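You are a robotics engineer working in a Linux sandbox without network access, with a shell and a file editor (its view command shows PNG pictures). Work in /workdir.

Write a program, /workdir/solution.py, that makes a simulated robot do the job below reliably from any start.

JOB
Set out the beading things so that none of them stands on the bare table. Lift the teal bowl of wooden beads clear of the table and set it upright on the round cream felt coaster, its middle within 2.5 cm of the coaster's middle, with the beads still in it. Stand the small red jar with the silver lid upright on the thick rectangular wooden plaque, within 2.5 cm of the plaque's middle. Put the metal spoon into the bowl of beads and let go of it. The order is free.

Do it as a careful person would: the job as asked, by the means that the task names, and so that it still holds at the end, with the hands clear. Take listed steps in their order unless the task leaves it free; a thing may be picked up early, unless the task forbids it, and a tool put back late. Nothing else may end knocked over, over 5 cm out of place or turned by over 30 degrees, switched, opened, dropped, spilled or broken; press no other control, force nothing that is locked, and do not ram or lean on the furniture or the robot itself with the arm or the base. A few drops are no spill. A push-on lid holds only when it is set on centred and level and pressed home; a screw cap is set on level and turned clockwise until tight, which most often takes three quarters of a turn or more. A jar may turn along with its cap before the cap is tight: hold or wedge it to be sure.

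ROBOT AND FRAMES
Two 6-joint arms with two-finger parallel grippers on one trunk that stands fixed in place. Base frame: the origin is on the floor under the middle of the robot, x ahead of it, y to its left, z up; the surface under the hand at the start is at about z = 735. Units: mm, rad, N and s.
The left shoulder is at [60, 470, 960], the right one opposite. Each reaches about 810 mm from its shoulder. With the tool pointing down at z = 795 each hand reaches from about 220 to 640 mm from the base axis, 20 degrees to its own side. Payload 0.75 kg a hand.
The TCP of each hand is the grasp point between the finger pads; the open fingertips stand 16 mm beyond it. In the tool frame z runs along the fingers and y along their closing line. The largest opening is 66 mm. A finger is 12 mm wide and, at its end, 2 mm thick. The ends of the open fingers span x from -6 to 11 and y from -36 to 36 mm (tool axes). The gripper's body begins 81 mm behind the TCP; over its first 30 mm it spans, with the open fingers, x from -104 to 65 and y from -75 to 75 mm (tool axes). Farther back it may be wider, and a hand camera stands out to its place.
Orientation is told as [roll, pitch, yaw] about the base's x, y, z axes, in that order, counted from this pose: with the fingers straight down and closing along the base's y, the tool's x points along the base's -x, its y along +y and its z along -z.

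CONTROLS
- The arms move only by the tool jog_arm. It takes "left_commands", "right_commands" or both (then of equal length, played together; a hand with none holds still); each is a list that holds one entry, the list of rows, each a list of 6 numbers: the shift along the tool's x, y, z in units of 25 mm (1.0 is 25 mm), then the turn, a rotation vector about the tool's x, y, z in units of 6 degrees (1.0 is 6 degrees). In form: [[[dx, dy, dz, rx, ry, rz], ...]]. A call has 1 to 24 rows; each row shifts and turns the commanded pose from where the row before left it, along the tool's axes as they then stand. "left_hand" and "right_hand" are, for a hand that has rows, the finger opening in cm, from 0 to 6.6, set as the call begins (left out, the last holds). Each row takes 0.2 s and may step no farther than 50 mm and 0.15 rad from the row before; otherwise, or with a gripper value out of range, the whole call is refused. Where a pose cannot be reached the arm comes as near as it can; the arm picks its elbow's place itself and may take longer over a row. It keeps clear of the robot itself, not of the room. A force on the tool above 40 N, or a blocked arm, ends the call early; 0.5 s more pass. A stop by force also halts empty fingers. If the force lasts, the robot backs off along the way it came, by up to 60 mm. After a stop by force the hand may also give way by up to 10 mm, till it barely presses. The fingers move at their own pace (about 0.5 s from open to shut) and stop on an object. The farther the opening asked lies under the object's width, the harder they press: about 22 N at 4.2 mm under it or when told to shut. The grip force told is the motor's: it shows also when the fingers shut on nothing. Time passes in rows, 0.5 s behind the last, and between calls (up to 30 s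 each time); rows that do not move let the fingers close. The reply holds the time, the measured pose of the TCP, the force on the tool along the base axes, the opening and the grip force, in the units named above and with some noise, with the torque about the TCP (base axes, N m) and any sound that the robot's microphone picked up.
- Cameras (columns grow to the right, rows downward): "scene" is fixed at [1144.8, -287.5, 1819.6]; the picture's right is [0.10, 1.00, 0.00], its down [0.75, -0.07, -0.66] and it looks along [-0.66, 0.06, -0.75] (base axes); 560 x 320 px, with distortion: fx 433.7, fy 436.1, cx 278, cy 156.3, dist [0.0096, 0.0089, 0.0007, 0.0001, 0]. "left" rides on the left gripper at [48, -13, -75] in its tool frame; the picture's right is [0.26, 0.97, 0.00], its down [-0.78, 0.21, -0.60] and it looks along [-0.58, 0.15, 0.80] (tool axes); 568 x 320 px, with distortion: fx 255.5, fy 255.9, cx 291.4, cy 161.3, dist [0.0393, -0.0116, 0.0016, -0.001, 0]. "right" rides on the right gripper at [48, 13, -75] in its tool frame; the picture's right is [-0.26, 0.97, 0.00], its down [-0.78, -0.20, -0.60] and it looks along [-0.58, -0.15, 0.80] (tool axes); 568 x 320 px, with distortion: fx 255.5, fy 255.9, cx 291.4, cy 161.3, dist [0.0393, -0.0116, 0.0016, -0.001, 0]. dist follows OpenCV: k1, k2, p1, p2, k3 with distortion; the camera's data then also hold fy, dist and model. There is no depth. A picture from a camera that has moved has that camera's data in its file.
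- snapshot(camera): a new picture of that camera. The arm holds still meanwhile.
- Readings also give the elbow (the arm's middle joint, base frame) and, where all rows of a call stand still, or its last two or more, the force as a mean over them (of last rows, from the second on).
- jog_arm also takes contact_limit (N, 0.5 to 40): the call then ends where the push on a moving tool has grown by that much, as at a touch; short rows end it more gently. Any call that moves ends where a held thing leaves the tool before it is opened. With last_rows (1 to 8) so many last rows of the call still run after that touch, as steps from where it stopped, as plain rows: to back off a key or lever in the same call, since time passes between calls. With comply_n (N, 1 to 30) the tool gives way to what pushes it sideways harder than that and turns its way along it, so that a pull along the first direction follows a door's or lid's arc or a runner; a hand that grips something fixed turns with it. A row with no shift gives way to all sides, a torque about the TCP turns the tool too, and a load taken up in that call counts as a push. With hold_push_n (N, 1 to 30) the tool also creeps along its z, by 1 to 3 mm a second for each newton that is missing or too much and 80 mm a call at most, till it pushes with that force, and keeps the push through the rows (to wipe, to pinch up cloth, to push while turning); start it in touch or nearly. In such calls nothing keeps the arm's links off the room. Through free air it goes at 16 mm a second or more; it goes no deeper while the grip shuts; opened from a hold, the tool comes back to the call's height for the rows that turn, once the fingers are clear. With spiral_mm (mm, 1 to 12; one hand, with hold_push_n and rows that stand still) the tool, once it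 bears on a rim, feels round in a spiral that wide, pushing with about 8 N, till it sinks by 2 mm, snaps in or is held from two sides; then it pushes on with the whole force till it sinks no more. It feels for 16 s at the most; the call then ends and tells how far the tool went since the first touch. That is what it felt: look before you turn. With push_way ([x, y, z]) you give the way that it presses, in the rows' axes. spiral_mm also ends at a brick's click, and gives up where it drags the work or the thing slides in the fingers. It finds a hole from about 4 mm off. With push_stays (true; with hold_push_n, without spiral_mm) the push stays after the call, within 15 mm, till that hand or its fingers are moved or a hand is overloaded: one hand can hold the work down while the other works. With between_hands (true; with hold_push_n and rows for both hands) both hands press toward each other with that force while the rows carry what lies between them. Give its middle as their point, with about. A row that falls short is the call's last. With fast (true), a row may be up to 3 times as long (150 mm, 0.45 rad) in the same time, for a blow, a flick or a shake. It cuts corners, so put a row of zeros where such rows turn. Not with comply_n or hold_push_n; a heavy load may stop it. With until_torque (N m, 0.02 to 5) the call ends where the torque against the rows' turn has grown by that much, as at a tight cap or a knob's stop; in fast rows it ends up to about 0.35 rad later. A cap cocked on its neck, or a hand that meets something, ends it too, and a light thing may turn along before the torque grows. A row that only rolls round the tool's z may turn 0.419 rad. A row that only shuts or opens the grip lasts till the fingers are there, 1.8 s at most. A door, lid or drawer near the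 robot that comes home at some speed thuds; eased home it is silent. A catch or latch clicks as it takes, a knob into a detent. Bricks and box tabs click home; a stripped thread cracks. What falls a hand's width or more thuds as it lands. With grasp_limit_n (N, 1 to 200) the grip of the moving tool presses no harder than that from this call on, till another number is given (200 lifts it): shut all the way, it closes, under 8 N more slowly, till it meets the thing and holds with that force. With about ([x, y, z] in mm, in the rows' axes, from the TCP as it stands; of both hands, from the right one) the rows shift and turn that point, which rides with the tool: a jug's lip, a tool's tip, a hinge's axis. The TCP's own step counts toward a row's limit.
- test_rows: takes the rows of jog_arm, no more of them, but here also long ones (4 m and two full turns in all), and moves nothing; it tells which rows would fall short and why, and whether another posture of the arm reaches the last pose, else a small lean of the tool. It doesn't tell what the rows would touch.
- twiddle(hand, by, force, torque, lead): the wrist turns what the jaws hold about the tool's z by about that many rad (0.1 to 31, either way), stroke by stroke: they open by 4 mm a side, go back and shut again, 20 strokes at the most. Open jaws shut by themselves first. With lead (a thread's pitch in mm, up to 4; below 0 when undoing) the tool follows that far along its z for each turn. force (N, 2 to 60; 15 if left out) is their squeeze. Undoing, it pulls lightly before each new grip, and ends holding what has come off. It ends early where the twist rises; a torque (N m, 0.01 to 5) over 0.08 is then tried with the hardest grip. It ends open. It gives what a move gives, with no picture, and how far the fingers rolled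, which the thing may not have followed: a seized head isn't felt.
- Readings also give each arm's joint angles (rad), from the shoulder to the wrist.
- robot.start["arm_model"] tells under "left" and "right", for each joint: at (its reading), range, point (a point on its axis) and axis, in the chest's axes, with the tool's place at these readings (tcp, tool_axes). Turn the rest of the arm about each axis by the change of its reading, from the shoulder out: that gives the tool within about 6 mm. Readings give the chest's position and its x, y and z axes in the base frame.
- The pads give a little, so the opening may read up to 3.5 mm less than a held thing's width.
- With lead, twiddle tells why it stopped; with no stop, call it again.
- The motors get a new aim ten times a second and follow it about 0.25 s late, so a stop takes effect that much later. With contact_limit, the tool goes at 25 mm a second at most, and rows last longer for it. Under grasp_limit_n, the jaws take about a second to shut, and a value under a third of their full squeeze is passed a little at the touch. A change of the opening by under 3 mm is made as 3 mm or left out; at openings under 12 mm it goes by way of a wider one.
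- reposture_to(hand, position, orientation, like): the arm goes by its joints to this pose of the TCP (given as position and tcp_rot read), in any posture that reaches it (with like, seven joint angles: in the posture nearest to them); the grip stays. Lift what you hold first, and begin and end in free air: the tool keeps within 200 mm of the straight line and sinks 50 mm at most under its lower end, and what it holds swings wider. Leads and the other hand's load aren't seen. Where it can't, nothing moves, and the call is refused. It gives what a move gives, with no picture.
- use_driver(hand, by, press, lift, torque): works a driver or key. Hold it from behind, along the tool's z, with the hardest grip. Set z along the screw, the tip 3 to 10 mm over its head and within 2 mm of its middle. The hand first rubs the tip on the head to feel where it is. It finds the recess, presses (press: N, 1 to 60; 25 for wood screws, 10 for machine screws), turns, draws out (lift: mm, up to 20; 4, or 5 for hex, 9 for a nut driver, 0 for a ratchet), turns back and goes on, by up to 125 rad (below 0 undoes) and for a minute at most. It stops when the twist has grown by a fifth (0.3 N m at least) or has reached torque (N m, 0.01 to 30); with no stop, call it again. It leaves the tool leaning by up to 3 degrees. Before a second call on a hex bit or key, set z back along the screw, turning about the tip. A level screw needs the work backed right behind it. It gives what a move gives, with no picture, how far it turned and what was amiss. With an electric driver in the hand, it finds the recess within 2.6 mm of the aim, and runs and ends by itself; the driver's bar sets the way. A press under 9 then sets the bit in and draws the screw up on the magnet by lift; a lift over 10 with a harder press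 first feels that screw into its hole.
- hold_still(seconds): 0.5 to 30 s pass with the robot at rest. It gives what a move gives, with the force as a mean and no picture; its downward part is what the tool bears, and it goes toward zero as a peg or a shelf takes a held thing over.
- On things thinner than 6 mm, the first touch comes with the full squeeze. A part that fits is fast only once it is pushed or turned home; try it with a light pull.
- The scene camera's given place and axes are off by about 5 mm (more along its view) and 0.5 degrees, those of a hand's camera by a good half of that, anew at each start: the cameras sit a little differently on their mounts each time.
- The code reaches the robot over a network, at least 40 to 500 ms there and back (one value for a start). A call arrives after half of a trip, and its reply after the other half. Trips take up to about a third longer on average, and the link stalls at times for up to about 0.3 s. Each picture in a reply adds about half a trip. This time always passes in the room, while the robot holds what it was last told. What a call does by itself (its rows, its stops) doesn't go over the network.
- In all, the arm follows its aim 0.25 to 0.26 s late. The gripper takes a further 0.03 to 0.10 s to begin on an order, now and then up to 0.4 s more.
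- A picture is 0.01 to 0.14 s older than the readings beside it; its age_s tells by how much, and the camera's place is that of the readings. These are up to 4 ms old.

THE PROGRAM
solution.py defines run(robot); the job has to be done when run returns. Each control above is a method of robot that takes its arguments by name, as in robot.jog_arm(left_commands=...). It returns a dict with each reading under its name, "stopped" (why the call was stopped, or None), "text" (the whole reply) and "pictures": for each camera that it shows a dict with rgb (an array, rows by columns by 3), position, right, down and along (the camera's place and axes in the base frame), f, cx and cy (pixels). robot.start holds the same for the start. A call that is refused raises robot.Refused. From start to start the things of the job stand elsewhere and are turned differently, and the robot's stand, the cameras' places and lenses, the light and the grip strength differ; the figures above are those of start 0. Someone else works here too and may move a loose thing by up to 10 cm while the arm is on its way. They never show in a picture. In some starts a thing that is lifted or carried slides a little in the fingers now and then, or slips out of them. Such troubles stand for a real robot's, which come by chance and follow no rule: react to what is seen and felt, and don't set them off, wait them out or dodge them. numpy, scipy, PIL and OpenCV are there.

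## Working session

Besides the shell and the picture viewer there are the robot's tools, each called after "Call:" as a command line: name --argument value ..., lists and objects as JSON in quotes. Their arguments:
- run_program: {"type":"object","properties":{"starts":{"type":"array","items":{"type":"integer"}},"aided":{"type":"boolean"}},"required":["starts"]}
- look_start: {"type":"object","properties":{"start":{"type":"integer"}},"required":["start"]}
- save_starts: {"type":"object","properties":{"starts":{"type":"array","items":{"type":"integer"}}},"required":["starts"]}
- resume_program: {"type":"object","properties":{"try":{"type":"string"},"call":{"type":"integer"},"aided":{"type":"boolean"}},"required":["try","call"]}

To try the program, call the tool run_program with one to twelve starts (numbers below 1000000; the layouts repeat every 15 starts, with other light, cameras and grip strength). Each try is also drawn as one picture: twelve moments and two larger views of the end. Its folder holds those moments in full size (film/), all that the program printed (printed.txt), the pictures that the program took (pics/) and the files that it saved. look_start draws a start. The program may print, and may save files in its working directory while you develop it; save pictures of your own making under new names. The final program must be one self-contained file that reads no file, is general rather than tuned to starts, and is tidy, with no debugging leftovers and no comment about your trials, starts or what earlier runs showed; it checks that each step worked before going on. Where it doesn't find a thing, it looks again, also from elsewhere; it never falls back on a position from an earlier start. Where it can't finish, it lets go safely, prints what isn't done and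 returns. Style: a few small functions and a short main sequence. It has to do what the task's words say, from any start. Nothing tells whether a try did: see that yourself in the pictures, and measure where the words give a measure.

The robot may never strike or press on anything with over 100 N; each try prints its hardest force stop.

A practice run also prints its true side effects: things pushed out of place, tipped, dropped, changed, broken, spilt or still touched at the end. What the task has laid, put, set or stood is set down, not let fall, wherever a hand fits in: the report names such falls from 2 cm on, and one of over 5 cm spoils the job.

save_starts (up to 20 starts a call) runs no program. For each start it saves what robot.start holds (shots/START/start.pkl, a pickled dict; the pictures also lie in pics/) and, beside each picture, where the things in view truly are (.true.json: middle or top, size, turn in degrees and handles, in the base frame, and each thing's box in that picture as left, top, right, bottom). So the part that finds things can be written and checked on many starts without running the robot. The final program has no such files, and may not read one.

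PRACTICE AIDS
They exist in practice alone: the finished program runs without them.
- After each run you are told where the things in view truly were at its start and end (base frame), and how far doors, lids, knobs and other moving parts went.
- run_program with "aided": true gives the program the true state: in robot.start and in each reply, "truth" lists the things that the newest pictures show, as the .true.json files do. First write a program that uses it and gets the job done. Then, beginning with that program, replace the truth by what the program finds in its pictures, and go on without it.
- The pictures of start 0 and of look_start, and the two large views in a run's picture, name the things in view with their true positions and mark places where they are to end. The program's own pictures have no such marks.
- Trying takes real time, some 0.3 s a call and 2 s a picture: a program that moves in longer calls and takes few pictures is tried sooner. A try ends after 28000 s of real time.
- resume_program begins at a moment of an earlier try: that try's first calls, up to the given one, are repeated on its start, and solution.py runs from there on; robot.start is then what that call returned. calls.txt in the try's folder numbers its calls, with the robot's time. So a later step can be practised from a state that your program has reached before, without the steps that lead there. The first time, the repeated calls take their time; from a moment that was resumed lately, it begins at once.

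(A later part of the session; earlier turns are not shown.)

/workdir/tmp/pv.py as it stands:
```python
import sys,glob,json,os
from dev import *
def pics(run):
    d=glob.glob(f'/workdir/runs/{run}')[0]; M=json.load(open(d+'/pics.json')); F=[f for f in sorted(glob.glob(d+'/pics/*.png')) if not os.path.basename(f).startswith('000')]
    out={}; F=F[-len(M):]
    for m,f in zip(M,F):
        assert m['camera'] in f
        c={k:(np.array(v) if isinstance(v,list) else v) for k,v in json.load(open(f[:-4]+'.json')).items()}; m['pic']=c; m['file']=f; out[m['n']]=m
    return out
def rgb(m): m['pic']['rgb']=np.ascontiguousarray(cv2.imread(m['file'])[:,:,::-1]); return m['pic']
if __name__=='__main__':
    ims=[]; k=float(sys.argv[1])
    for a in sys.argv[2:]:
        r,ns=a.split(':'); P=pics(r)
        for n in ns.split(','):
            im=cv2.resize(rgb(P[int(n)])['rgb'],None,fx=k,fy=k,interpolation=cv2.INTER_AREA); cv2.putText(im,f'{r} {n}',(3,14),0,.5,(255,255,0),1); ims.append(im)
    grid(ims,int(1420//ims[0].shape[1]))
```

Call:
run_program --starts '[127,142,124,125,116,117,118,119]' --aided true

```text
start 127: the program ran to its end; ended at 384 s after 304 calls; force stops 0; side effects: none; picture: runs/032_start127/film.png
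truly, at the start (base frame, mm): wood bead bowl middle [389.0, 100.0, 763.0], turned -157.0 degrees; wool coaster middle [371.0, -93.0, 741.0], turned 80.0 degrees; bead jar middle [384.0, -213.0, 768.0], turned -56.0 degrees; wooden plaque middle [604.0, -260.0, 743.0], turned -117.0 degrees; bead spoon middle [639.0, -87.0, 742.0], turned -151.0 degrees; black caddy cup middle [637.0, 297.0, 827.0], turned -90.0 degrees; felt pen middle [635.0, 382.0, 860.0], turned -90.0 degrees
truly, at the end (base frame, mm): wood bead bowl middle [373.0, -96.0, 775.0], turned 132.0 degrees; wool coaster middle [372.0, -94.0, 741.0], turned 80.0 degrees; bead jar middle [605.0, -263.0, 784.0], turned -160.0 degrees; wooden plaque middle [604.0, -260.0, 743.0], turned -117.0 degrees; bead spoon middle [377.0, -121.0, 792.0], turned 80.0 degrees; felt pen middle [635.0, 382.0, 860.0], turned -90.0 degrees; felt pen middle [687.0, 373.0, 860.0], turned -90.0 degrees; black caddy cup middle [665.0, 403.0, 827.0], turned -90.0 degrees; black caddy cup middle [637.0, 297.0, 827.0], turned -90.0 degrees
truly, parts that move: turning tool caddy basket turns from 0 (shut) to 360 (open) degrees: -0 at the start, -0 to -0 on the way, -0 at the end

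start 142: the program ran to its end; ended at 422 s after 351 calls; force stops 0; side effects: none; picture: runs/032_start142/film.png
truly, at the start (base frame, mm): wood bead bowl middle [389.0, 100.0, 763.0], turned -157.0 degrees; wool coaster middle [371.0, -93.0, 741.0], turned 80.0 degrees; bead jar middle [384.0, -213.0, 768.0], turned -56.0 degrees; wooden plaque middle [604.0, -260.0, 743.0], turned -117.0 degrees; bead spoon middle [639.0, -87.0, 742.0], turned -151.0 degrees; black caddy cup middle [637.0, 297.0, 827.0], turned -90.0 degrees; felt pen middle [635.0, 382.0, 860.0], turned -90.0 degrees
truly, at the end (base frame, mm): wood bead bowl middle [373.0, -102.0, 775.0], turned 124.0 degrees; wool coaster middle [372.0, -94.0, 741.0], turned 80.0 degrees; bead jar middle [607.0, -265.0, 784.0], turned -155.0 degrees; wooden plaque middle [604.0, -260.0, 743.0], turned -117.0 degrees; bead spoon middle [358.0, -119.0, 790.0], turned 45.0 degrees; felt pen middle [635.0, 382.0, 860.0], turned -90.0 degrees; felt pen middle [644.0, 434.0, 860.0], turned -90.0 degrees; felt pen middle [687.0, 373.0, 860.0], turned -90.0 degrees; black caddy cup middle [665.0, 403.0, 827.0], turned -90.0 degrees; felt pen middle [696.0, 424.0, 860.0], turned -90.0 degrees; black caddy cup middle [637.0, 297.0, 827.0], turned -90.0 degrees
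truly, parts that move: turning tool caddy basket turns from 0 (shut) to 360 (open) degrees: -0 at the start, -0 to -0 on the way, -0 at the end

start 124: the program ran to its end; ended at 415 s after 333 calls; force stops 0; side effects: none; picture: runs/032_start124/film.png
truly, at the start (base frame, mm): wood bead bowl middle [298.0, -53.0, 763.0], turned 6.0 degrees; wool coaster middle [305.0, -221.0, 741.0], turned -180.0 degrees; bead jar middle [387.0, -343.0, 768.0], turned 24.0 degrees; wooden plaque middle [587.0, -216.0, 743.0], turned -100.0 degrees; bead spoon middle [560.0, 134.0, 742.0], turned -131.0 degrees; chipboard picture postcard middle [580.0, -560.0, 736.0], turned -90.0 degrees; black caddy cup middle [537.0, 297.0, 827.0], turned -90.0 degrees; black caddy cup middle [643.0, 268.0, 827.0], turned -90.0 degrees; felt pen middle [535.0, 382.0, 860.0], turned -90.0 degrees; chipboard postcard middle [520.0, -720.0, 736.0], turned -90.0 degrees; felt pen middle [587.0, 372.0, 860.0], turned -91.0 degrees; turning tool caddy basket middle [604.0, 335.0, 804.0], turned to -0.0 degrees (shut 0.0, open 360.0); washi tape middle [752.0, -553.0, 757.0], turned -50.0 degrees; paint bottle middle [750.0, 45.0, 784.0], turned -140.0 degrees; felt pen middle [641.0, 353.0, 860.0], turned -90.0 degrees; washi tape middle [750.0, -550.0, 742.0], turned -90.0 degrees
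truly, at the end (base frame, mm): wood bead bowl middle [304.0, -230.0, 775.0], turned 30.0 degrees; wool coaster middle [305.0, -221.0, 741.0], turned -180.0 degrees; bead jar middle [582.0, -217.0, 784.0], turned 129.0 degrees; wooden plaque middle [587.0, -216.0, 743.0], turned -100.0 degrees; bead spoon middle [296.0, -249.0, 790.0], turned 41.0 degrees; felt pen middle [545.0, 434.0, 860.0], turned -91.0 degrees; felt pen middle [535.0, 382.0, 860.0], turned -90.0 degrees; felt pen middle [587.0, 372.0, 860.0], turned -91.0 degrees; felt pen middle [597.0, 424.0, 860.0], turned -90.0 degrees; black caddy cup middle [566.0, 403.0, 827.0], turned -90.0 degrees; black caddy cup middle [537.0, 297.0, 827.0], turned -90.0 degrees; felt pen middle [651.0, 405.0, 860.0], turned -91.0 degrees; felt pen middle [641.0, 353.0, 860.0], turned -90.0 degrees; turning tool caddy basket middle [604.0, 335.0, 804.0], turned to -0.1 degrees (shut 0.0, open 360.0); chipboard picture postcard middle [580.0, -560.0, 736.0], turned -90.0 degrees; felt pen middle [703.0, 395.0, 860.0], turned -90.0 degrees
truly, parts that move: turning tool caddy basket turns from 0 (shut) to 360 (open) degrees: -0 at the start, -0.1 to -0 on the way, -0.1 at the end

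start 125: the program ran to its end; ended at 432 s after 304 calls; force stops 0; side effects: none; picture: runs/032_start125/film.png
truly, at the start (base frame, mm): wood bead bowl middle [285.0, -38.0, 763.0], turned 135.0 degrees; wool coaster middle [395.0, -351.0, 741.0], turned 103.0 degrees; bead jar middle [278.0, -415.0, 768.0], turned 141.0 degrees; wooden plaque middle [537.0, -281.0, 743.0], turned 17.0 degrees; bead spoon middle [527.0, 30.0, 742.0], turned -85.0 degrees; black caddy cup middle [537.0, 197.0, 827.0], turned -90.0 degrees; felt pen middle [535.0, 282.0, 860.0], turned -90.0 degrees; black caddy cup middle [643.0, 168.0, 827.0], turned -90.0 degrees; felt pen middle [587.0, 272.0, 860.0], turned -91.0 degrees; turning tool caddy basket middle [604.0, 235.0, 804.0], turned to -0.0 degrees (shut 0.0, open 360.0); felt pen middle [641.0, 253.0, 860.0], turned -90.0 degrees; felt pen middle [544.0, 334.0, 860.0], turned -91.0 degrees; black caddy cup middle [566.0, 303.0, 827.0], turned -90.0 degrees; felt pen middle [596.0, 324.0, 860.0], turned -90.0 degrees; felt pen middle [693.0, 244.0, 860.0], turned -91.0 degrees; felt pen middle [651.0, 305.0, 860.0], turned -91.0 degrees
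truly, at the end (base frame, mm): wood bead bowl middle [393.0, -355.0, 775.0], turned 124.0 degrees; bead jar middle [531.0, -278.0, 784.0], turned -26.0 degrees; wooden plaque middle [537.0, -281.0, 743.0], turned 17.0 degrees; bead spoon middle [361.0, -352.0, 790.0], turned -1.0 degrees; felt pen middle [544.0, 334.0, 860.0], turned -91.0 degrees; felt pen middle [535.0, 282.0, 860.0], turned -90.0 degrees; felt pen middle [596.0, 324.0, 860.0], turned -90.0 degrees; black caddy cup middle [566.0, 303.0, 827.0], turned -90.0 degrees; felt pen middle [587.0, 272.0, 860.0], turned -91.0 degrees; felt pen middle [651.0, 305.0, 860.0], turned -91.0 degrees; black caddy cup middle [537.0, 197.0, 827.0], turned -90.0 degrees; felt pen middle [641.0, 253.0, 860.0], turned -90.0 degrees; turning tool caddy basket middle [604.0, 235.0, 804.0], turned to -0.0 degrees (shut 0.0, open 360.0)
truly, parts that move: turning tool caddy basket turns from 0 (shut) to 360 (open) degrees: -0 at the start, -0 to -0 on the way, -0 at the end

start 116: the program ran to its end; ended at 283 s after 239 calls; force stops 0; side effects: none; picture: runs/032_start116/film.png
truly, at the start (base frame, mm): wood bead bowl middle [387.0, 144.0, 763.0], turned 129.0 degrees; wool coaster middle [315.0, -127.0, 741.0], turned -170.0 degrees; bead jar middle [423.0, -335.0, 768.0], turned 83.0 degrees; wooden plaque middle [572.0, -224.0, 743.0], turned -157.0 degrees; bead spoon middle [584.0, 91.0, 742.0], turned 77.0 degrees; black caddy cup middle [587.0, 297.0, 827.0], turned -90.0 degrees; felt pen middle [585.0, 382.0, 860.0], turned -90.0 degrees; felt pen middle [637.0, 373.0, 860.0], turned -90.0 degrees; black caddy cup middle [693.0, 268.0, 827.0], turned -90.0 degrees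; felt pen middle [594.0, 434.0, 860.0], turned -90.0 degrees; turning tool caddy basket middle [654.0, 336.0, 804.0], turned to -0.0 degrees (shut 0.0, open 360.0); black caddy cup middle [615.0, 403.0, 827.0], turned -90.0 degrees; felt pen middle [691.0, 353.0, 860.0], turned -90.0 degrees
truly, at the end (base frame, mm): wood bead bowl middle [316.0, -132.0, 775.0], turned 9.0 degrees; wool coaster middle [315.0, -128.0, 741.0], turned -170.0 degrees; bead jar middle [566.0, -222.0, 784.0], turned 171.0 degrees; wooden plaque middle [572.0, -224.0, 743.0], turned -157.0 degrees; bead spoon middle [301.0, -149.0, 789.0], turned 58.0 degrees; felt pen middle [585.0, 382.0, 860.0], turned -90.0 degrees; felt pen middle [594.0, 434.0, 860.0], turned -90.0 degrees; felt pen middle [637.0, 373.0, 860.0], turned -90.0 degrees; felt pen middle [646.0, 424.0, 860.0], turned -90.0 degrees; black caddy cup middle [615.0, 403.0, 827.0], turned -90.0 degrees; black caddy cup middle [587.0, 297.0, 827.0], turned -90.0 degrees; felt pen middle [691.0, 353.0, 860.0], turned -90.0 degrees; turning tool caddy basket middle [654.0, 336.0, 804.0], turned to -0.0 degrees (shut 0.0, open 360.0)
truly, parts that move: turning tool caddy basket turns from 0 (shut) to 360 (open) degrees: -0 at the start, -0 to -0 on the way, -0 at the end

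start 117: the program ran to its end; ended at 306 s after 229 calls; force stops 0; side effects: none; picture: runs/032_start117/film.png
truly, at the start (base frame, mm): wood bead bowl middle [349.0, 54.0, 763.0], turned -38.0 degrees; wool coaster middle [390.0, -291.0, 741.0], turned 22.0 degrees; bead jar middle [307.0, -438.0, 768.0], turned 88.0 degrees; wooden plaque middle [597.0, -267.0, 743.0], turned 27.0 degrees; bead spoon middle [526.0, -5.0, 742.0], turned 83.0 degrees; black caddy cup middle [537.0, 197.0, 827.0], turned -90.0 degrees; felt pen middle [535.0, 282.0, 860.0], turned -90.0 degrees; black caddy cup middle [643.0, 168.0, 827.0], turned -90.0 degrees; felt pen middle [587.0, 273.0, 860.0], turned -90.0 degrees; turning tool caddy basket middle [604.0, 236.0, 804.0], turned to -0.0 degrees (shut 0.0, open 360.0); felt pen middle [641.0, 253.0, 860.0], turned -90.0 degrees; black caddy cup middle [565.0, 303.0, 827.0], turned -90.0 degrees; felt pen middle [544.0, 334.0, 860.0], turned -90.0 degrees; felt pen middle [596.0, 324.0, 860.0], turned -90.0 degrees; felt pen middle [693.0, 244.0, 860.0], turned -90.0 degrees; felt pen middle [651.0, 305.0, 860.0], turned -90.0 degrees
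truly, at the end (base frame, mm): wood bead bowl middle [382.0, -292.0, 775.0], turned -14.0 degrees; wool coaster middle [390.0, -290.0, 741.0], turned 22.0 degrees; bead jar middle [597.0, -263.0, 784.0], turned -27.0 degrees; wooden plaque middle [597.0, -267.0, 743.0], turned 27.0 degrees; bead spoon middle [356.0, -291.0, 792.0], turned -4.0 degrees; felt pen middle [544.0, 334.0, 860.0], turned -90.0 degrees; felt pen middle [535.0, 282.0, 860.0], turned -90.0 degrees; felt pen middle [596.0, 324.0, 860.0], turned -90.0 degrees; black caddy cup middle [565.0, 303.0, 827.0], turned -90.0 degrees; felt pen middle [587.0, 273.0, 860.0], turned -90.0 degrees; felt pen middle [651.0, 305.0, 860.0], turned -90.0 degrees; black caddy cup middle [537.0, 197.0, 827.0], turned -90.0 degrees; felt pen middle [641.0, 253.0, 860.0], turned -90.0 degrees; turning tool caddy basket middle [604.0, 236.0, 804.0], turned to -0.0 degrees (shut 0.0, open 360.0)
truly, parts that move: turning tool caddy basket turns from 0 (shut) to 360 (open) degrees: -0 at the start, -0 to -0 on the way, -0 at the end

start 118: the program ran to its end; ended at 478 s after 327 calls; force stops 0; side effects: none; picture: runs/032_start118/film.png
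truly, at the start (base frame, mm): wood bead bowl middle [270.0, 333.0, 763.0], turned 178.0 degrees; wool coaster middle [294.0, -43.0, 741.0], turned -136.0 degrees; bead jar middle [446.0, -135.0, 768.0], turned 64.0 degrees; wooden plaque middle [505.0, 13.0, 743.0], turned 100.0 degrees; bead spoon middle [522.0, 288.0, 742.0], turned -99.0 degrees; black caddy cup middle [537.0, 497.0, 827.0], turned -90.0 degrees; felt pen middle [535.0, 582.0, 860.0], turned -90.0 degrees; felt pen middle [587.0, 573.0, 860.0], turned -90.0 degrees; black caddy cup middle [643.0, 468.0, 827.0], turned -90.0 degrees; felt pen middle [544.0, 634.0, 860.0], turned -90.0 degrees; felt pen middle [641.0, 553.0, 860.0], turned -90.0 degrees
truly, at the end (base frame, mm): wood bead bowl middle [297.0, -44.0, 775.0], turned -151.0 degrees; wool coaster middle [292.0, -44.0, 741.0], turned -136.0 degrees; bead jar middle [504.0, 10.0, 784.0], turned 138.0 degrees; wooden plaque middle [505.0, 13.0, 743.0], turned 100.0 degrees; bead spoon middle [283.0, -64.0, 789.0], turned 50.0 degrees; felt pen middle [535.0, 582.0, 860.0], turned -90.0 degrees; black caddy cup middle [537.0, 497.0, 827.0], turned -90.0 degrees; felt pen middle [544.0, 634.0, 860.0], turned -90.0 degrees; felt pen middle [587.0, 573.0, 860.0], turned -90.0 degrees; black caddy cup middle [565.0, 603.0, 827.0], turned -90.0 degrees; felt pen middle [596.0, 624.0, 860.0], turned -90.0 degrees; felt pen middle [641.0, 553.0, 860.0], turned -90.0 degrees; turning tool caddy basket middle [604.0, 536.0, 804.0], turned to -0.0 degrees (shut 0.0, open 360.0); black caddy cup middle [643.0, 468.0, 827.0], turned -90.0 degrees; chipboard postcard middle [520.0, -520.0, 736.0], turned -90.0 degrees; felt pen middle [651.0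, 605.0, 860.0], turned -90.0 degrees
truly, parts that move: turning tool caddy basket turns from 0 (shut) to 360 (open) degrees: -0 at the start, -0 to -0 on the way, -0 at the end

start 119: the program ran to its end; ended at 877 s after 566 calls; force stops 0; side effects: none; picture: runs/032_start119/film.png
truly, at the start (base frame, mm): wood bead bowl middle [264.0, 133.0, 763.0], turned -110.0 degrees; wool coaster middle [342.0, -192.0, 741.0], turned 86.0 degrees; bead jar middle [377.0, -299.0, 768.0], turned 57.0 degrees; wooden plaque middle [585.0, -165.0, 743.0], turned -115.0 degrees; bead spoon middle [593.0, -9.0, 742.0], turned 139.0 degrees; black caddy cup middle [537.0, 297.0, 827.0], turned -90.0 degrees; chipboard picture postcard middle [580.0, -560.0, 736.0], turned -90.0 degrees; felt pen middle [535.0, 382.0, 860.0], turned -90.0 degrees; paper offcut middle [770.0, -360.0, 739.0], its own corners [[781.0, -299.0, 738.0], [732.0, -409.0, 738.0], [759.0, -421.0, 738.0], [808.0, -311.0, 738.0]], 100% lying open
truly, at the end (base frame, mm): wood bead bowl middle [335.0, -193.0, 775.0], turned -59.0 degrees; wool coaster middle [345.0, -212.0, 741.0], turned 89.0 degrees; bead jar middle [588.0, -164.0, 784.0], turned -33.0 degrees; wooden plaque middle [585.0, -165.0, 743.0], turned -115.0 degrees; bead spoon middle [324.0, -226.0, 788.0], turned 61.0 degrees; felt pen middle [544.0, 434.0, 860.0], turned -90.0 degrees; felt pen middle [535.0, 382.0, 860.0], turned -90.0 degrees; felt pen middle [596.0, 424.0, 860.0], turned -90.0 degrees; felt pen middle [587.0, 373.0, 860.0], turned -90.0 degrees; black caddy cup middle [565.0, 403.0, 827.0], turned -90.0 degrees; black caddy cup middle [537.0, 297.0, 827.0], turned -90.0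 degrees; felt pen middle [651.0, 405.0, 860.0], turned -90.0 degrees; felt pen middle [641.0, 353.0, 860.0], turned -90.0 degrees; turning tool caddy basket middle [604.0, 336.0, 804.0], turned to -0.0 degrees (shut 0.0, open 360.0); chipboard picture postcard middle [580.0, -560.0, 736.0], turned -90.0 degrees; black caddy cup middle [672.0, 374.0, 827.0], turned -90.0 degrees
truly, parts that move: turning tool caddy basket turns from 0 (shut) to 360 (open) degrees: -0 at the start, -0 to -0 on the way, -0 at the end
```

```bash
cd /workdir/tmp; python sm.py 032 | cut -c1-260; grep -n "snap scene\|^plan\|^put\|^grasp\|Trying\|MOVED\|sight\|search \(bowl\|coaster\)" ../runs/032_start119/log.txt | sed "s/'jar.*'spoon/ 'spoon/" | cut -c1-170
```

```text
032_start116 calls 239 Fmax 30 jar 6 bowl 4 spoon 23 
  jar/r1 pl:1.13[-7,-2] ja:0.72[-3,-2] ja:0.86[1,-5] grasp+0 put+0 ja:0.66[1,1] 
  bowl/l1 co:0.83[3,-5] bo:0.98[-6,-10] bo:1.01[-13,0] grasp-1 put+10 bo:0.89[2,-6] 
  spoon/l16 bo:0.95[-2,-10] sp:1.26[0,-12] sp:1.31[1,-8] grasp+5 put+4 ha:0.74
032_start117 calls 229 Fmax 26 jar 4 bowl 8 spoon 26 
  jar/r2 pl:1.0[-3,0] ja:0.82[-2,2] ja:0.96[2,1] grasp+0 put+7 ja:0.75[-1,-4] 
  bowl/r0 co:0.83[-4,-5] bo:1.01[-6,-10] bo:0.99[-4,-8] grasp+1 put-2 bo:0.89[0,-3] 
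  spoon/r3 bo:1.03[-8,-5] sp:1.32[-4,-11] sp:1.35[-4,-16] grasp+5 put+3 ha:0.91
032_start118 calls 327 Fmax 27 jar 3 bowl 5 spoon 24 
  jar/r3 pl:1.21[3,-7] ja:0.96[2,-11] ja:1.06[2,-13] grasp-1 put+1 ja:0.9[9,-3] 
  bowl/l0 co:0.88[-4,-4] bo:1.08[2,-3] bo:1.0[0,-3] grasp+1 put+12 bo:0.58[2,-2] 
  bowl/r0 bo:1.06[6,-4] bo:0.96[5,-3] grasp-0 put-4 bo:0.95[6,-3] 
  spoon/l2 bo:0.75[-4,-2] sp:1.38[0,-3] sp:1.42[-1,-1] grasp-1 put+3 ha:0.6
032_start119 calls 566 Fmax 30 jar 3 bowl 21 spoon 35 
  jar/r2 pl:1.01[2,4] ja:0.84[-3,1] ja:0.95[-3,-1] grasp+1 put+4 ja:0.85[2,4] 
  bowl/r1 co:0.87[-2,-9] bo:1.12[-3,0] bo:1.01[-4,1] grasp+0 <<116 Trying again: stopped in row 14 (right hand): the held thing left the tool; the commanded pose is now the meas>> 
  bowl/r1 co:0.85[-3,-8] bo:1.11[-4,1] bo:1.0[-3,-2] grasp+1 put+13 bo:0.88[0,-1] 
  bowl/r1 bo:0.94[-4,3] bo:0.83[-3,4] grasp-0 put+0 bo:0.75[-4,4] 
  spoon/l5* sp:1.41[7,-3] sp:1.3[-1,6] grasp+9 
  spoon/l6* sp:1.39[-3,-1] sp:1.34[-4,3] grasp+6 put+8 
  spoon/r2 bo:0.98[-4,0] sp:1.42[4,5] sp:1.31[1,5] grasp-1 <<447 Trying again: stopped in row 5 (right hand): the held thing left the tool; the commanded pose is now the measu>> 
  spoon/r5 bo:0.72[-2,2] sp:1.23[-2,1] sp:1.32[-7,-1] grasp+0 <<492 Trying again: stopped in row 4 (right hand): the held thing left the tool; the commanded pose is now the measu>> 
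  spoon/r15 bo:0.88[-4,2] sp:1.25[0,4] sp:1.2[0,6] grasp+3 put-3 ha:0.61
032_start124 calls 333 Fmax 26 jar 5 bowl 9 spoon 21 
  jar/r2 pl:0.99[-4,2] ja:0.86[1,3] ja:0.95[0,1] grasp-2 put-0 ja:0.81[2,4] 
  bowl/r0 co:0.82[3,-2] bo:1.06[-2,0] bo:0.99[1,3] grasp+1 put-5 bo:0.82[4,13] 
  spoon/l12* sp:1.41[5,-1] <<154 MOVED spoon [560.0,134.0,742.0] [473.0,179.0,742.0] -131.0 -121.0>> sp:0.38[123,-69] <<156 Trying again: the spoon is not where it should be>> trace:spoon 0.91 err [-4. -4.4] 
  spoon/l7* sp:1.35[7,1] sp:1.26[5,0] grasp+6 put-0 
  spoon/r1 bo:0.96[-1,4] sp:1.35[-4,6] sp:1.35[-4,5] grasp+1 put-3 ha:0.68
032_start125 calls 304 Fmax 28 jar 7 bowl 4 spoon 32 
  jar/r2 pl:1.07[-4,-2] ja:0.91[-2,14] <<8 MOVED jar [278.0,-415.0,768.0] [262.0,-472.0,768.0] 141.0 140.0>> <<9 MOVED jar [262.0,-472.0,768.0] [253.0,-507.0,768.0] 140.0 142.0>> ja:none <<11 Trying again: the jar is not where it should be>> 
  jar/r3 pl:1.04[-5,2] ja:0.75[-12,11] ja:0.86[-12,2] grasp+1 put+5 ja:0.77[4,1] 
  bowl/r0 co:0.75[6,3] bo:0.96[1,-2] bo:0.95[4,-1] grasp-0 put-2 bo:0.87[8,5] 
  spoon/r14* sp:1.43[-6,-1] sp:1.4[-1,-4] grasp+5 put+5 
  spoon/r2 bo:0.91[-5,7] sp:1.32[-16,1] sp:1.36[-6,-4] grasp+1 put-4 ha:0.6
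032_start127 calls 304 Fmax 28 jar 3 bowl 2 spoon 25 
  jar/r1 pl:1.01[6,2] ja:0.72[2,5] ja:0.86[-4,7] grasp+1 put+5 ja:0.75[6,3] 
  bowl/l1 co:0.87[-1,-6] bo:1.15[-5,-3] bo:1.04[-4,-2] grasp+1 put-2 bo:1.05[-1,-2] 
  spoon/r14* sp:1.45[4,4] sp:1.41[1,8] grasp+6 put-1 
  spoon/r1 bo:0.92[5,6] sp:1.38[6,-5] sp:1.38[2,-1] grasp-1 put-3 ha:0.58
032_start142 calls 351 Fmax 29 jar 6 bowl 8 spoon 23 
  jar/r1 pl:1.04[6,-2] ja:0.82[-2,6] ja:0.86[-3,6] grasp-0 put+4 ja:0.76[6,1] 
  bowl/l1 co:0.96[-1,-6] bo:1.16[-7,-4] bo:1.06[-6,-2] grasp+0 put+11 bo:1.04[-4,0] 
  spoon/r12* sp:1.49[0,2] sp:1.42[1,7] grasp+7 <<187 Trying again: stopped in row 1 (right hand): the held thing left the tool; the commanded pose is now the measu>> 
  spoon/r13* sp:1.48[2,1] sp:1.39[0,5] grasp+6 put-1 
  spoon/r2 bo:0.91[5,3] sp:1.47[6,-6] sp:1.43[2,-2] grasp-1 put-3 ha:0.67
4:search bowl [286.23 132.59 735.     0.08] 1.09  err [22.2 -0.4] z 0.0 tyaw -110.0
5:search coaster [ 363.41 -187.28  735.      0.08] 0.98  err [21.4  4.7] z 0.0 tyaw 86.0
9:#4 snap scene {'bowl': (264, 133, 763, 0), 'coaster': (342, -192, 741, 0),  'spoon': (593, -9, 742, 0)}
12:search bowl [286.2  132.69 735.    -0.03] 1.09  err [22.2 -0.3] z 0.0 tyaw -110.0
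13:search coaster [ 363.29 -187.13  735.      0.01] 0.98  err [21.3  4.9] z 0.0 tyaw 86.0
15:plan jar right 2.1 [ 5.74  0.   41.14] [  0.  -22.5   0.  120.   30. ] None off [0. 0. 0. 0.] 
18:sight plaque [ 587.2  -160.94  735.      1.07] 1.01  err [2.2 4.1] z 0.0 tyaw -115.0
22:sight jar [ 373.7  -298.43  735.      0.06] 0.84  err [-3.3  0.6] z 0.0 tyaw 57.0
26:sight jar [ 374.11 -299.69  735.      0.06] 0.95  err [-2.9 -0.7] z 0.0 tyaw 57.0
49:grasp jar [ 371.24 -294.72  776.14    0.     -0.39    2.09] [ 1.36  1.32  0.76 -0.01 -0.    0.  ] 
56:#40 snap scene {'bowl': (264, 133, 763, 0), 'coaster': (342, -192, 741, 0),  'spoon': (593, -9, 742, 0)}
76:put jar [ 592.17 -158.07  792.14    0.     -0.39    0.52] [ 1.63  0.07  3.56 -0.   -0.01  0.01] 
92:sight jar [ 589.9  -159.86  751.      0.52] 0.85  err [1.9 4.1] z 0.0 tyaw -33.0
94:#74 snap scene {'bowl': (264, 133, 763, 0), 'coaster': (342, -192, 741, 0),  'spoon': (593, -9, 742, 0)}
97:search bowl [270.47 128.46 735.     0.16] 1.09  err [ 6.5 -4.5] z 0.0 tyaw -110.0
98:search coaster [ 348.02 -192.4   735.      0.08] 0.97  err [ 6.  -0.4] z 0.0 tyaw 86.0
100:plan bowl right 0.6 [  0. -64.  43.] [16.  0.  0. 15. 45.] None off [-15.76  -4.12   0.     0.  ] 
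103:sight coaster [ 339.63 -201.15  735.      0.08] 0.87  err [-2.4 -9.1] z 0.0 tyaw 86.0
106:sight bowl [260.74 133.03 735.     0.16] 1.12  err [-3.3  0. ] z 0.0 tyaw -110.0
109:sight bowl [259.85 133.68 735.     0.16] 1.01  err [-4.2  0.7] z 0.0 tyaw -110.0
143:grasp bowl [276.41  71.86 778.     0.28   0.     0.26] [ 0.99  0.64  0.4  -0.   -0.   -0.  ] 
148:Trying again: stopped in row 14 (right hand): the held thing left the tool; the commanded pose is now the measured one
155:#123 snap scene {'bowl': (327, 2, 763, 0), 'coaster': (342, -192, 741, 0),  'spoon': (593, -9, 742, 0)}
158:search bowl [328.62  -1.56 735.     0.43] 1.13  err [ 1.6 -3.6] z 0.0 tyaw -102.0
159:search coaster [ 343.6  -193.61  735.      0.14] 0.97  err [ 1.6 -1.6] z 0.0 tyaw 86.0
161:plan bowl right 0.6 [  0. -64.  43.] [16.  0.  0. 15. 45.] None off [-20.2   -5.41   0.     0.  ] 
164:sight coaster [ 338.63 -200.13  735.      0.08] 0.85  err [-3.4 -8.1] z 0.0 tyaw 86.0
167:sight bowl [322.59   2.56 735.     0.43] 1.11  err [-4.4  0.6] z 0.0 tyaw -102.0
170:sight bowl [323.59   0.51 735.     0.43] 1.0  err [-3.4 -1.5] z 0.0 tyaw -102.0
201:grasp bowl [340.16 -61.31 778.     0.28   0.     0.26] [0.34 0.51 0.8  0.   0.   0.  ] 
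207:#164 snap scene {'bowl': (331, -206, 787, 7), 'coaster': (347, -214, 741, 0),  'spoon': (593, -9, 742, 0)}
208:search coaster None 0.0 
228:put bowl [ 383.88 -245.39  790.      0.28    0.      0.79] [ 2.52 -0.01 13.   -0.   -0.01 -0.01] 
242:sight bowl [ 326.37 -201.62  747.      0.79] 0.88  err [ 0.4 -0.6] z 0.0 tyaw -56.0
245:#198 snap scene {'bowl': (326, -201, 775, 0), 'coaster': (345, -212, 741, 0),  'spoon': (593, -9, 742, 0)}
248:search bowl [ 326.29 -200.26  747.      0.2 ] 1.12  err [0.3 0.7] z 0.0 tyaw -56.0
249:search coaster None 0.0 
251:plan bowl right 0.6 [ 0. 64. 43.] [-16.   0.   0.  15.  15.] None off [-21.97  -5.97   0.     0.  ] 
255:sight bowl [ 321.52 -198.18  747.      0.2 ] 0.94  err [-4.5  2.8] z 0.0 tyaw -56.0
258:sight bowl [ 322.64 -196.61  747.      0.2 ] 0.83  err [-3.4  4.4] z 0.0 tyaw -56.0
282:grasp bowl [ 306.08 -134.79  790.     -0.28   -0.      0.26] [ 1.12  2.29 -0.5   0.01 -0.01 -0.  ] 
288:#231 snap scene {'bowl': (335, -193, 808, 2), 'coaster': (345, -212, 741, 0),  'spoon': (593, -9, 742, 0)}
289:search coaster None 0.0 
307:put bowl [ 321.24 -127.77  790.     -0.28   -0.      0.26] [ 0.26  0.97  0.5   0.   -0.   -0.  ] 
322:sight bowl [ 330.85 -190.05  747.      0.26] 0.75  err [-4.2  3.9] z 0.0 tyaw -60.0
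326:#265 snap scene {'bowl': (335, -194, 775, 0), 'coaster': (345, -213, 741, 0),  'spoon': (593, -9, 742, 0)}
329:search bowl [ 334.04 -192.54  747.      0.06] 1.12  err [-1.   1.5] z 0.0 tyaw -60.0
330:search coaster None 0.0 
332:plan spoon left 5.1 [51.29 -0.   14.28] [  0. -36. 180.   0.   0.] [583.97 -12.63 735.     2.44] off [-22.65  -5.67   0.     0.  ] 
335:sight spoon [599.73 -12.39 735.     2.46] 1.41  err [ 6.7 -3.4] z 0.0 tyaw 139.0
338:sight spoon [591.76  -2.54 735.     2.46] 1.3  err [-1.2  6.5] z 0.0 tyaw 139.0
378:grasp spoon [551.87  29.71 749.28   0.    -0.63  -0.68] [ 2.93 -1.91  9.22  0.   -0.02 -0.  ] 
402:#331 snap scene {'bowl': (335, -194, 775, 0), 'coaster': (345, -213, 741, 0),  'spoon': (523, 47, 742, 13)}
405:search bowl [ 336.06 -192.38  747.      0.02] 1.12  err [1.1 1.6] z 0.0 tyaw -60.0
406:search coaster None 0.0 
408:plan spoon left 5.9 [-10.74  -0.    14.26] [  0.   -27.   180.   134.15  60.  ] [340.   0. 735.   0.] off [-20.68  -5.64   0.     0.  ] 
411:sight spoon [519.72  45.59 735.     2.37] 1.39  err [-3.3 -1.4] z 3.0 tyaw 133.0
417:sight spoon [519.16  50.2  735.     2.38] 1.34  err [-3.8  3.2] z 3.0 tyaw 133.0
444:grasp spoon [526.91  42.78 749.26   0.    -0.47  -0.76] [ 0.69 -3.58  6.34 -0.   -0.01  0.  ] 
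450:#369 snap scene {'bowl': (335, -194, 775, 0), 'coaster': (345, -213, 741, 0),  'spoon': (338, 0, 775, 23)}
451:search bowl [ 336.09 -192.43  747.      0.22] 1.11  err [1.1 1.6] z 0.0 tyaw -60.0
473:put spoon [334.63  -9.3  749.26   0.    -0.47  -2.09] [ 0.07 -1.8   7.54  0.   -0.   -0.  ] 
495:#411 snap scene {'bowl': (335, -194, 775, 0), 'coaster': (345, -213, 741, 0),  'spoon': (346, -8, 742, 13)}
498:search bowl [ 336.36 -192.18  747.      0.17] 1.12  err [1.4 1.8] z 0.0 tyaw -60.0
499:search coaster None 0.0 
501:plan spoon right 1.5 [-28.   0.  16.] [ 0.    0.    0.   42.96 45.  ] None off [-20.32  -5.36   0.     0.  ] 
504:sight bowl [ 331.36 -194.2   747.      0.17] 0.98  err [-3.6 -0.2] z 0.0 tyaw -60.0
507:sight spoon [349.73  -3.01 735.     0.68] 1.42  err [3.7 5. ] z 3.0 tyaw 41.0
510:sight spoon [346.7   -2.56 735.     0.69] 1.31  err [0.7 5.4] z 3.0 tyaw 41.0
538:grasp spoon [325.1  -20.38 751.     0.     0.     0.69] [ 1.5   0.88 -0.8   0.01 -0.   -0.  ] 
543:Trying again: stopped in row 5 (right hand): the held thing left the tool; the commanded pose is now the measured one
546:#450 snap scene {'bowl': (335, -194, 775, 0), 'coaster': (345, -213, 741, 0),  'spoon': (308, -65, 743, 176)}
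549:search bowl [ 336.4  -191.56  747.      0.07] 1.12  err [1.4 2.4] z 0.0 tyaw -60.0
550:search coaster [297.74 -92.76 735.     0.05] 0.2  err [-47.3 120.2] z 0.0 tyaw 89.0
552:plan spoon right 4.7 [-5.5   1.08 15.65] [-8.    9.    0.   45.38 60.  ] None off [-20.25  -4.79   0.     0.  ] 
555:sight bowl [ 332.67 -191.59  747.      0.07] 0.72  err [-2.3  2.4] z 0.0 tyaw -60.0
558:sight spoon [306.1  -63.64 735.     0.84] 1.23  err [-1.9  1.4] z 3.0 tyaw 48.0
561:sight spoon [301.13 -65.65 735.     0.84] 1.32  err [-6.9 -0.6] z 3.0 tyaw 48.0
595:grasp spoon [296.65 -69.01 750.65  -0.14   0.16   0.84] [-0.05  0.01  0.15  0.   -0.    0.  ] 
600:Trying again: stopped in row 4 (right hand): the held thing left the tool; the commanded pose is now the measured one
604:#496 snap scene {'bowl': (335, -194, 775, 0), 'coaster': (345, -213, 741, 0),  'spoon': (277, -117, 743, 176)}
607:search bowl [ 336.22 -191.36  747.      0.14] 1.1  err [1.2 2.6] z 0.0 tyaw -60.0
608:search coaster None 0.0 
610:plan spoon right 14.7 [ 2.    3.16 14.62] [-24.     0.     0.    43.92  75.  ] None off [-20.57  -4.61   0.     0.  ] 
614:sight bowl [ 330.46 -191.8   747.      0.14] 0.88  err [-4.5  2.2] z 0.0 tyaw -60.0
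617:sight spoon [ 276.82 -113.38  735.      0.81] 1.25  err [-0.2  3.6] z 3.0 tyaw 45.0
620:sight spoon [ 276.51 -110.8   735.      0.82] 1.2  err [-0.5  6.2] z 3.0 tyaw 45.0
645:grasp spoon [ 275.58 -107.18  749.62   -0.42   -0.      0.82] [ 0.12  0.48  3.48 -0.   -0.01 -0.  ] 
651:#532 snap scene {'bowl': (335, -194, 775, 0), 'coaster': (345, -213, 741, 0),  'spoon': (326, -221, 827, 156)}
652:search bowl [ 333.01 -191.05  747.      0.06] 0.8  err [-2.   2.9] z 0.0 tyaw -60.0
668:put spoon [ 322.84 -208.05  797.8    -0.39    0.42    1.47] [ 0.96  1.35 -3.2  -0.01 -0.    0.  ] 
683:#561 snap scene {'bowl': (335, -193, 775, 0), 'coaster': (345, -212, 741, 0),  'spoon': (324, -226, 789, 129)}
686:search bowl [ 335.85 -190.97  747.      0.1 ] 0.97  err [0.8 2. ] z 0.0 tyaw -59.0
687:search coaster None 0.0 
692:sight handle [ 307.71 -243.64  747.      1.16] 0.61 
```

```bash
cd /workdir/runs; sed -n '143,149p;201,229p' 032_start119/log.txt | cut -c1-200; sed -n '538,544p;595,601p' 032_start119/log.txt | cut -c1-200; cd ../tmp; python pv.py 1.25 032_start119:123,164,198,265
```

```text
grasp bowl [276.41  71.86 778.     0.28   0.     0.26] [ 0.99  0.64  0.4  -0.   -0.   -0.  ] 
  #113 r t180.0 n4 [276.7, 72.3, 777.8] [16  0 15] F [-1.0, -2.9, 4.5] w 4.2 32.9 HELD bowl [-1. 55. 30.] tilt 1 
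  #114 r t182.0 n5 [272.4, 62.4, 798.5] [14  2 15] F [0.5, 0.2, -10.7] w 4.2 33.2 HELD bowl [ 0. 55. 31.] tilt 2 
  #115 r t183.5 n3 [276.6, 73.5, 836.7] [16  0 15] F [-1.4, -2.0, -9.5] w 4.0 32.5 HELD bowl [ 2. 55. 48.] tilt 5 
  #116 r t187.8 n14 [356.6, -58.7, 838.4] [18 -1 28] F [1.3, 1.0, -0.1] w 0.0 25.7 HELD bowl [-1. 42. 92.] tilt 0 STOP stopped in row 14 (right hand): the held thing left the tool; the commanded pose 
Trying again: stopped in row 14 (right hand): the held thing left the tool; the commanded pose is now the measured one
  #117 r t189.0 n1 [354.5, -60.2, 838.4] [18  0 28] F [-4.5, -3.6, -4.2] w 0.0 25.2 HELD bowl [-5. 42. 92.] tilt 0 
grasp bowl [340.16 -61.31 778.     0.28   0.     0.26] [0.34 0.51 0.8  0.   0.   0.  ] 
  #159 r t252.4 n4 [341.5, -59.9, 778.5] [16  0 15] F [0.5, -0.5, 5.5] w 4.6 33.2 HELD bowl [ 8. 57. 30.] tilt 5 
  #160 r t254.4 n5 [334.8, -68.6, 807.0] [14  2 15] F [0.3, 0.2, -11.8] w 4.6 32.4 HELD bowl [ 7. 57. 30.] tilt 2 
  #161 r t256.0 n3 [341.4, -60.1, 831.3] [16  0 15] F [0.0, 0.8, -11.6] w 4.6 32.5 HELD bowl [ 7. 57. 30.] tilt 4 
  #162 r t260.1 n16 [385.0, -236.2, 833.6] [17 -2 45] F [13.1, 7.6, -10.0] w 3.6 32.9 HELD bowl [ 9. 51. 60.] tilt 7 
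  #163 r t261.5 n1 [384.8, -245.3, 831.2] [16 -1 45] F [6.4, 4.5, -7.6] w 3.8 33.1 HELD bowl [ 9. 51. 61.] tilt 7 
#164 snap scene {'bowl': (331, -206, 787, 7), 'coaster': (347, -214, 741, 0), 'jar': (588, -164, 784, 0), 'plaque': (585, -165, 743, 0), 'spoon': (593, -9, 742, 0)}
search coaster None 0.0 
  #165 r t263.4 n1 [384.0, -246.4, 830.4] [16  0 45] F [9.3, 5.7, -3.6] w 3.8 33.3 HELD bowl [ 9. 51. 61.] tilt 7 
  #166 r t264.6 n1 [384.5, -246.4, 830.2] [16 -1 45] F [3.6, 1.1, -2.2] w 3.8 33.0 HELD bowl [ 9. 51. 60.] tilt 7 
  #167 r t265.8 n1 [385.8, -246.4, 829.9] [16 -1 45] F [0.6, -0.1, 1.2] w 3.8 33.6 HELD bowl [ 9. 51. 61.] tilt 7 
  #168 r t266.9 n1 [386.2, -246.1, 828.4] [16 -1 45] F [-3.3, -2.5, 1.5] w 3.8 33.1 HELD bowl [ 9. 52. 60.] tilt 8 
  #169 r t268.1 n1 [385.2, -246.3, 825.8] [16  0 45] F [-4.9, -2.4, 0.7] w 4.0 33.0 HELD bowl [ 9. 51. 61.] tilt 7 
  #170 r t269.3 n1 [384.8, -246.2, 823.4] [16  0 45] F [-1.7, -1.3, 3.1] w 4.0 33.2 HELD bowl [ 9. 51. 61.] tilt 7 
  #171 r t270.5 n1 [384.9, -245.2, 821.2] [16  0 45] F [0.2, -0.8, 3.5] w 3.8 32.9 HELD bowl [ 9. 52. 60.] tilt 6 
  #172 r t271.6 n1 [383.2, -245.3, 817.5] [16  0 45] F [-5.8, -4.0, 2.1] w 3.6 33.3 HELD bowl [ 9. 54. 58.] tilt 4 
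  #173 r t272.8 n1 [383.5, -245.5, 815.2] [16  0 45] F [-2.4, -2.8, 4.5] w 3.6 32.6 HELD bowl [10. 55. 56.] tilt 3 
  #174 r t274.0 n1 [383.5, -245.6, 811.9] [16  0 45] F [-7.8, -5.0, 4.5] w 3.6 33.1 HELD bowl [10. 57. 55.] tilt 1 
  #175 r t275.1 n1 [385.6, -244.5, 809.7] [16  0 45] F [-3.1, -2.6, 4.4] w 3.6 33.2 HELD bowl [12. 56. 54.] tilt 0 
  #176 r t276.4 n1 [386.7, -244.9, 808.6] [16 -1 45] F [5.2, 1.0, 8.9] w 3.6 33.1 HELD bowl [12. 57. 53.] tilt 1 
  #177 r t277.6 n1 [386.9, -245.1, 807.3] [16 -1 45] F [6.4, 0.2, 11.2] w 3.6 33.0 HELD bowl [12. 57. 52.] tilt 2 
  #178 r t278.7 n1 [387.3, -245.1, 806.8] [16 -1 45] F [8.0, -1.1, 12.7] w 3.6 32.9 HELD bowl [12. 58. 51.] tilt 3 
  #179 r t279.9 n1 [387.3, -245.4, 805.8] [16 -1 45] F [1.0, -5.8, 15.6] w 3.4 33.0 HELD bowl [12. 58. 50.] tilt 3 
  #180 r t281.1 n1 [387.4, -246.0, 804.9] [16 -1 44] F [-1.0, -7.5, 16.5] w 3.6 33.2 HELD bowl [12. 59. 49.] tilt 5 
  #181 r t282.4 n1 [386.9, -245.8, 803.4] [16 -1 45] F [1.8, -6.0, 19.5] w 3.6 33.1 HELD bowl [12. 60. 46.] tilt 6 
  #182 r t283.6 n1 [386.4, -245.4, 803.0] [16 -1 44] F [4.5, -3.1, 13.3] w 3.6 33.1 HELD bowl [12. 60. 46.] tilt 6 
lower [19.7 18.6 17.3 16.8 15.8 14.9 13.4] [11.2 12.7 15.6 16.5 19.5] 4.5 18 
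put bowl [ 383.88 -245.39  790.      0.28    0.      0.79] [ 2.52 -0.01 13.   -0.   -0.01 -0.01] 
  #183 r t285.5 n4 [378.5, -242.5, 796.3] [16  1 45] F [1.7, 0.1, 4.2] w 50.2 0.0  
grasp spoon [325.1  -20.38 751.     0.     0.     0.69] [ 1.5   0.88 -0.8   0.01 -0.   -0.  ] 
  #444 r t667.3 n4 [327.7, -20.0, 750.0] [ 0  0 39] F [5.5, 6.4, 9.1] w 6.2 32.6 HELD spoon [-22.  -2.   8.] tilt 13 
  #445 r t669.3 n5 [322.0, -27.2, 778.1] [-1  2 39] F [0.5, -1.8, -6.8] w 6.2 32.6 HELD spoon [-23.  -1.   7.] tilt 15 
  #446 r t670.8 n3 [327.0, -19.2, 805.5] [ 0  0 40] F [2.4, 3.9, -7.2] w 6.2 33.0 HELD spoon [-22.  -1.   8.] tilt 14 
  #447 r t673.5 n16 [329.3, -77.9, 866.1] [-1  5 41] F [0.4, 0.6, 0.7] w 0.0 25.6 HELD spoon [ -3.  26. 123.] tilt 176 STOP stopped in row 5 (right hand): the held thing left the tool; the commanded p
Trying again: stopped in row 5 (right hand): the held thing left the tool; the commanded pose is now the measured one
  #448 r t677.7 n16 [331.5, -446.0, 1068.1] [  1 -25  20] F [9.8, 1.5, 4.6] w 0.0 25.6 HELD bowl [ 45. 231. 307.] tilt 0 
grasp spoon [296.65 -69.01 750.65  -0.14   0.16   0.84] [-0.05  0.01  0.15  0.   -0.    0.  ] 
  #489 r t737.2 n4 [295.7, -68.6, 750.5] [-8  9 47] F [-6.6, -12.1, 8.3] w 6.0 33.1 HELD spoon [-12.  -1.   6.] tilt 174 
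  #490 r t739.2 n5 [293.4, -75.1, 783.3] [-9 11 47] F [5.4, 11.5, -7.6] w 5.8 33.0 HELD spoon [-12.  -2.   6.] tilt 174 
  #491 r t740.6 n2 [294.8, -70.5, 804.4] [-8  9 47] F [2.2, 5.2, -7.0] w 5.8 33.0 HELD spoon [-12.  -1.   7.] tilt 174 
  #492 r t742.9 n16 [305.4, -102.5, 858.8] [-10  13  50] F [-1.5, -2.2, 0.0] w 0.0 26.2 HELD spoon [  2.  32. 116.] tilt 176 STOP stopped in row 4 (right hand): the held thing left the tool; the comma
Trying again: stopped in row 4 (right hand): the held thing left the tool; the commanded pose is now the measured one
  #493 r t747.1 n16 [367.2, -286.7, 978.5] [-1 -4 37] F [11.8, 7.8, 2.4] w 0.0 26.2 HELD bowl [-16.  96. 204.] tilt 0 
```

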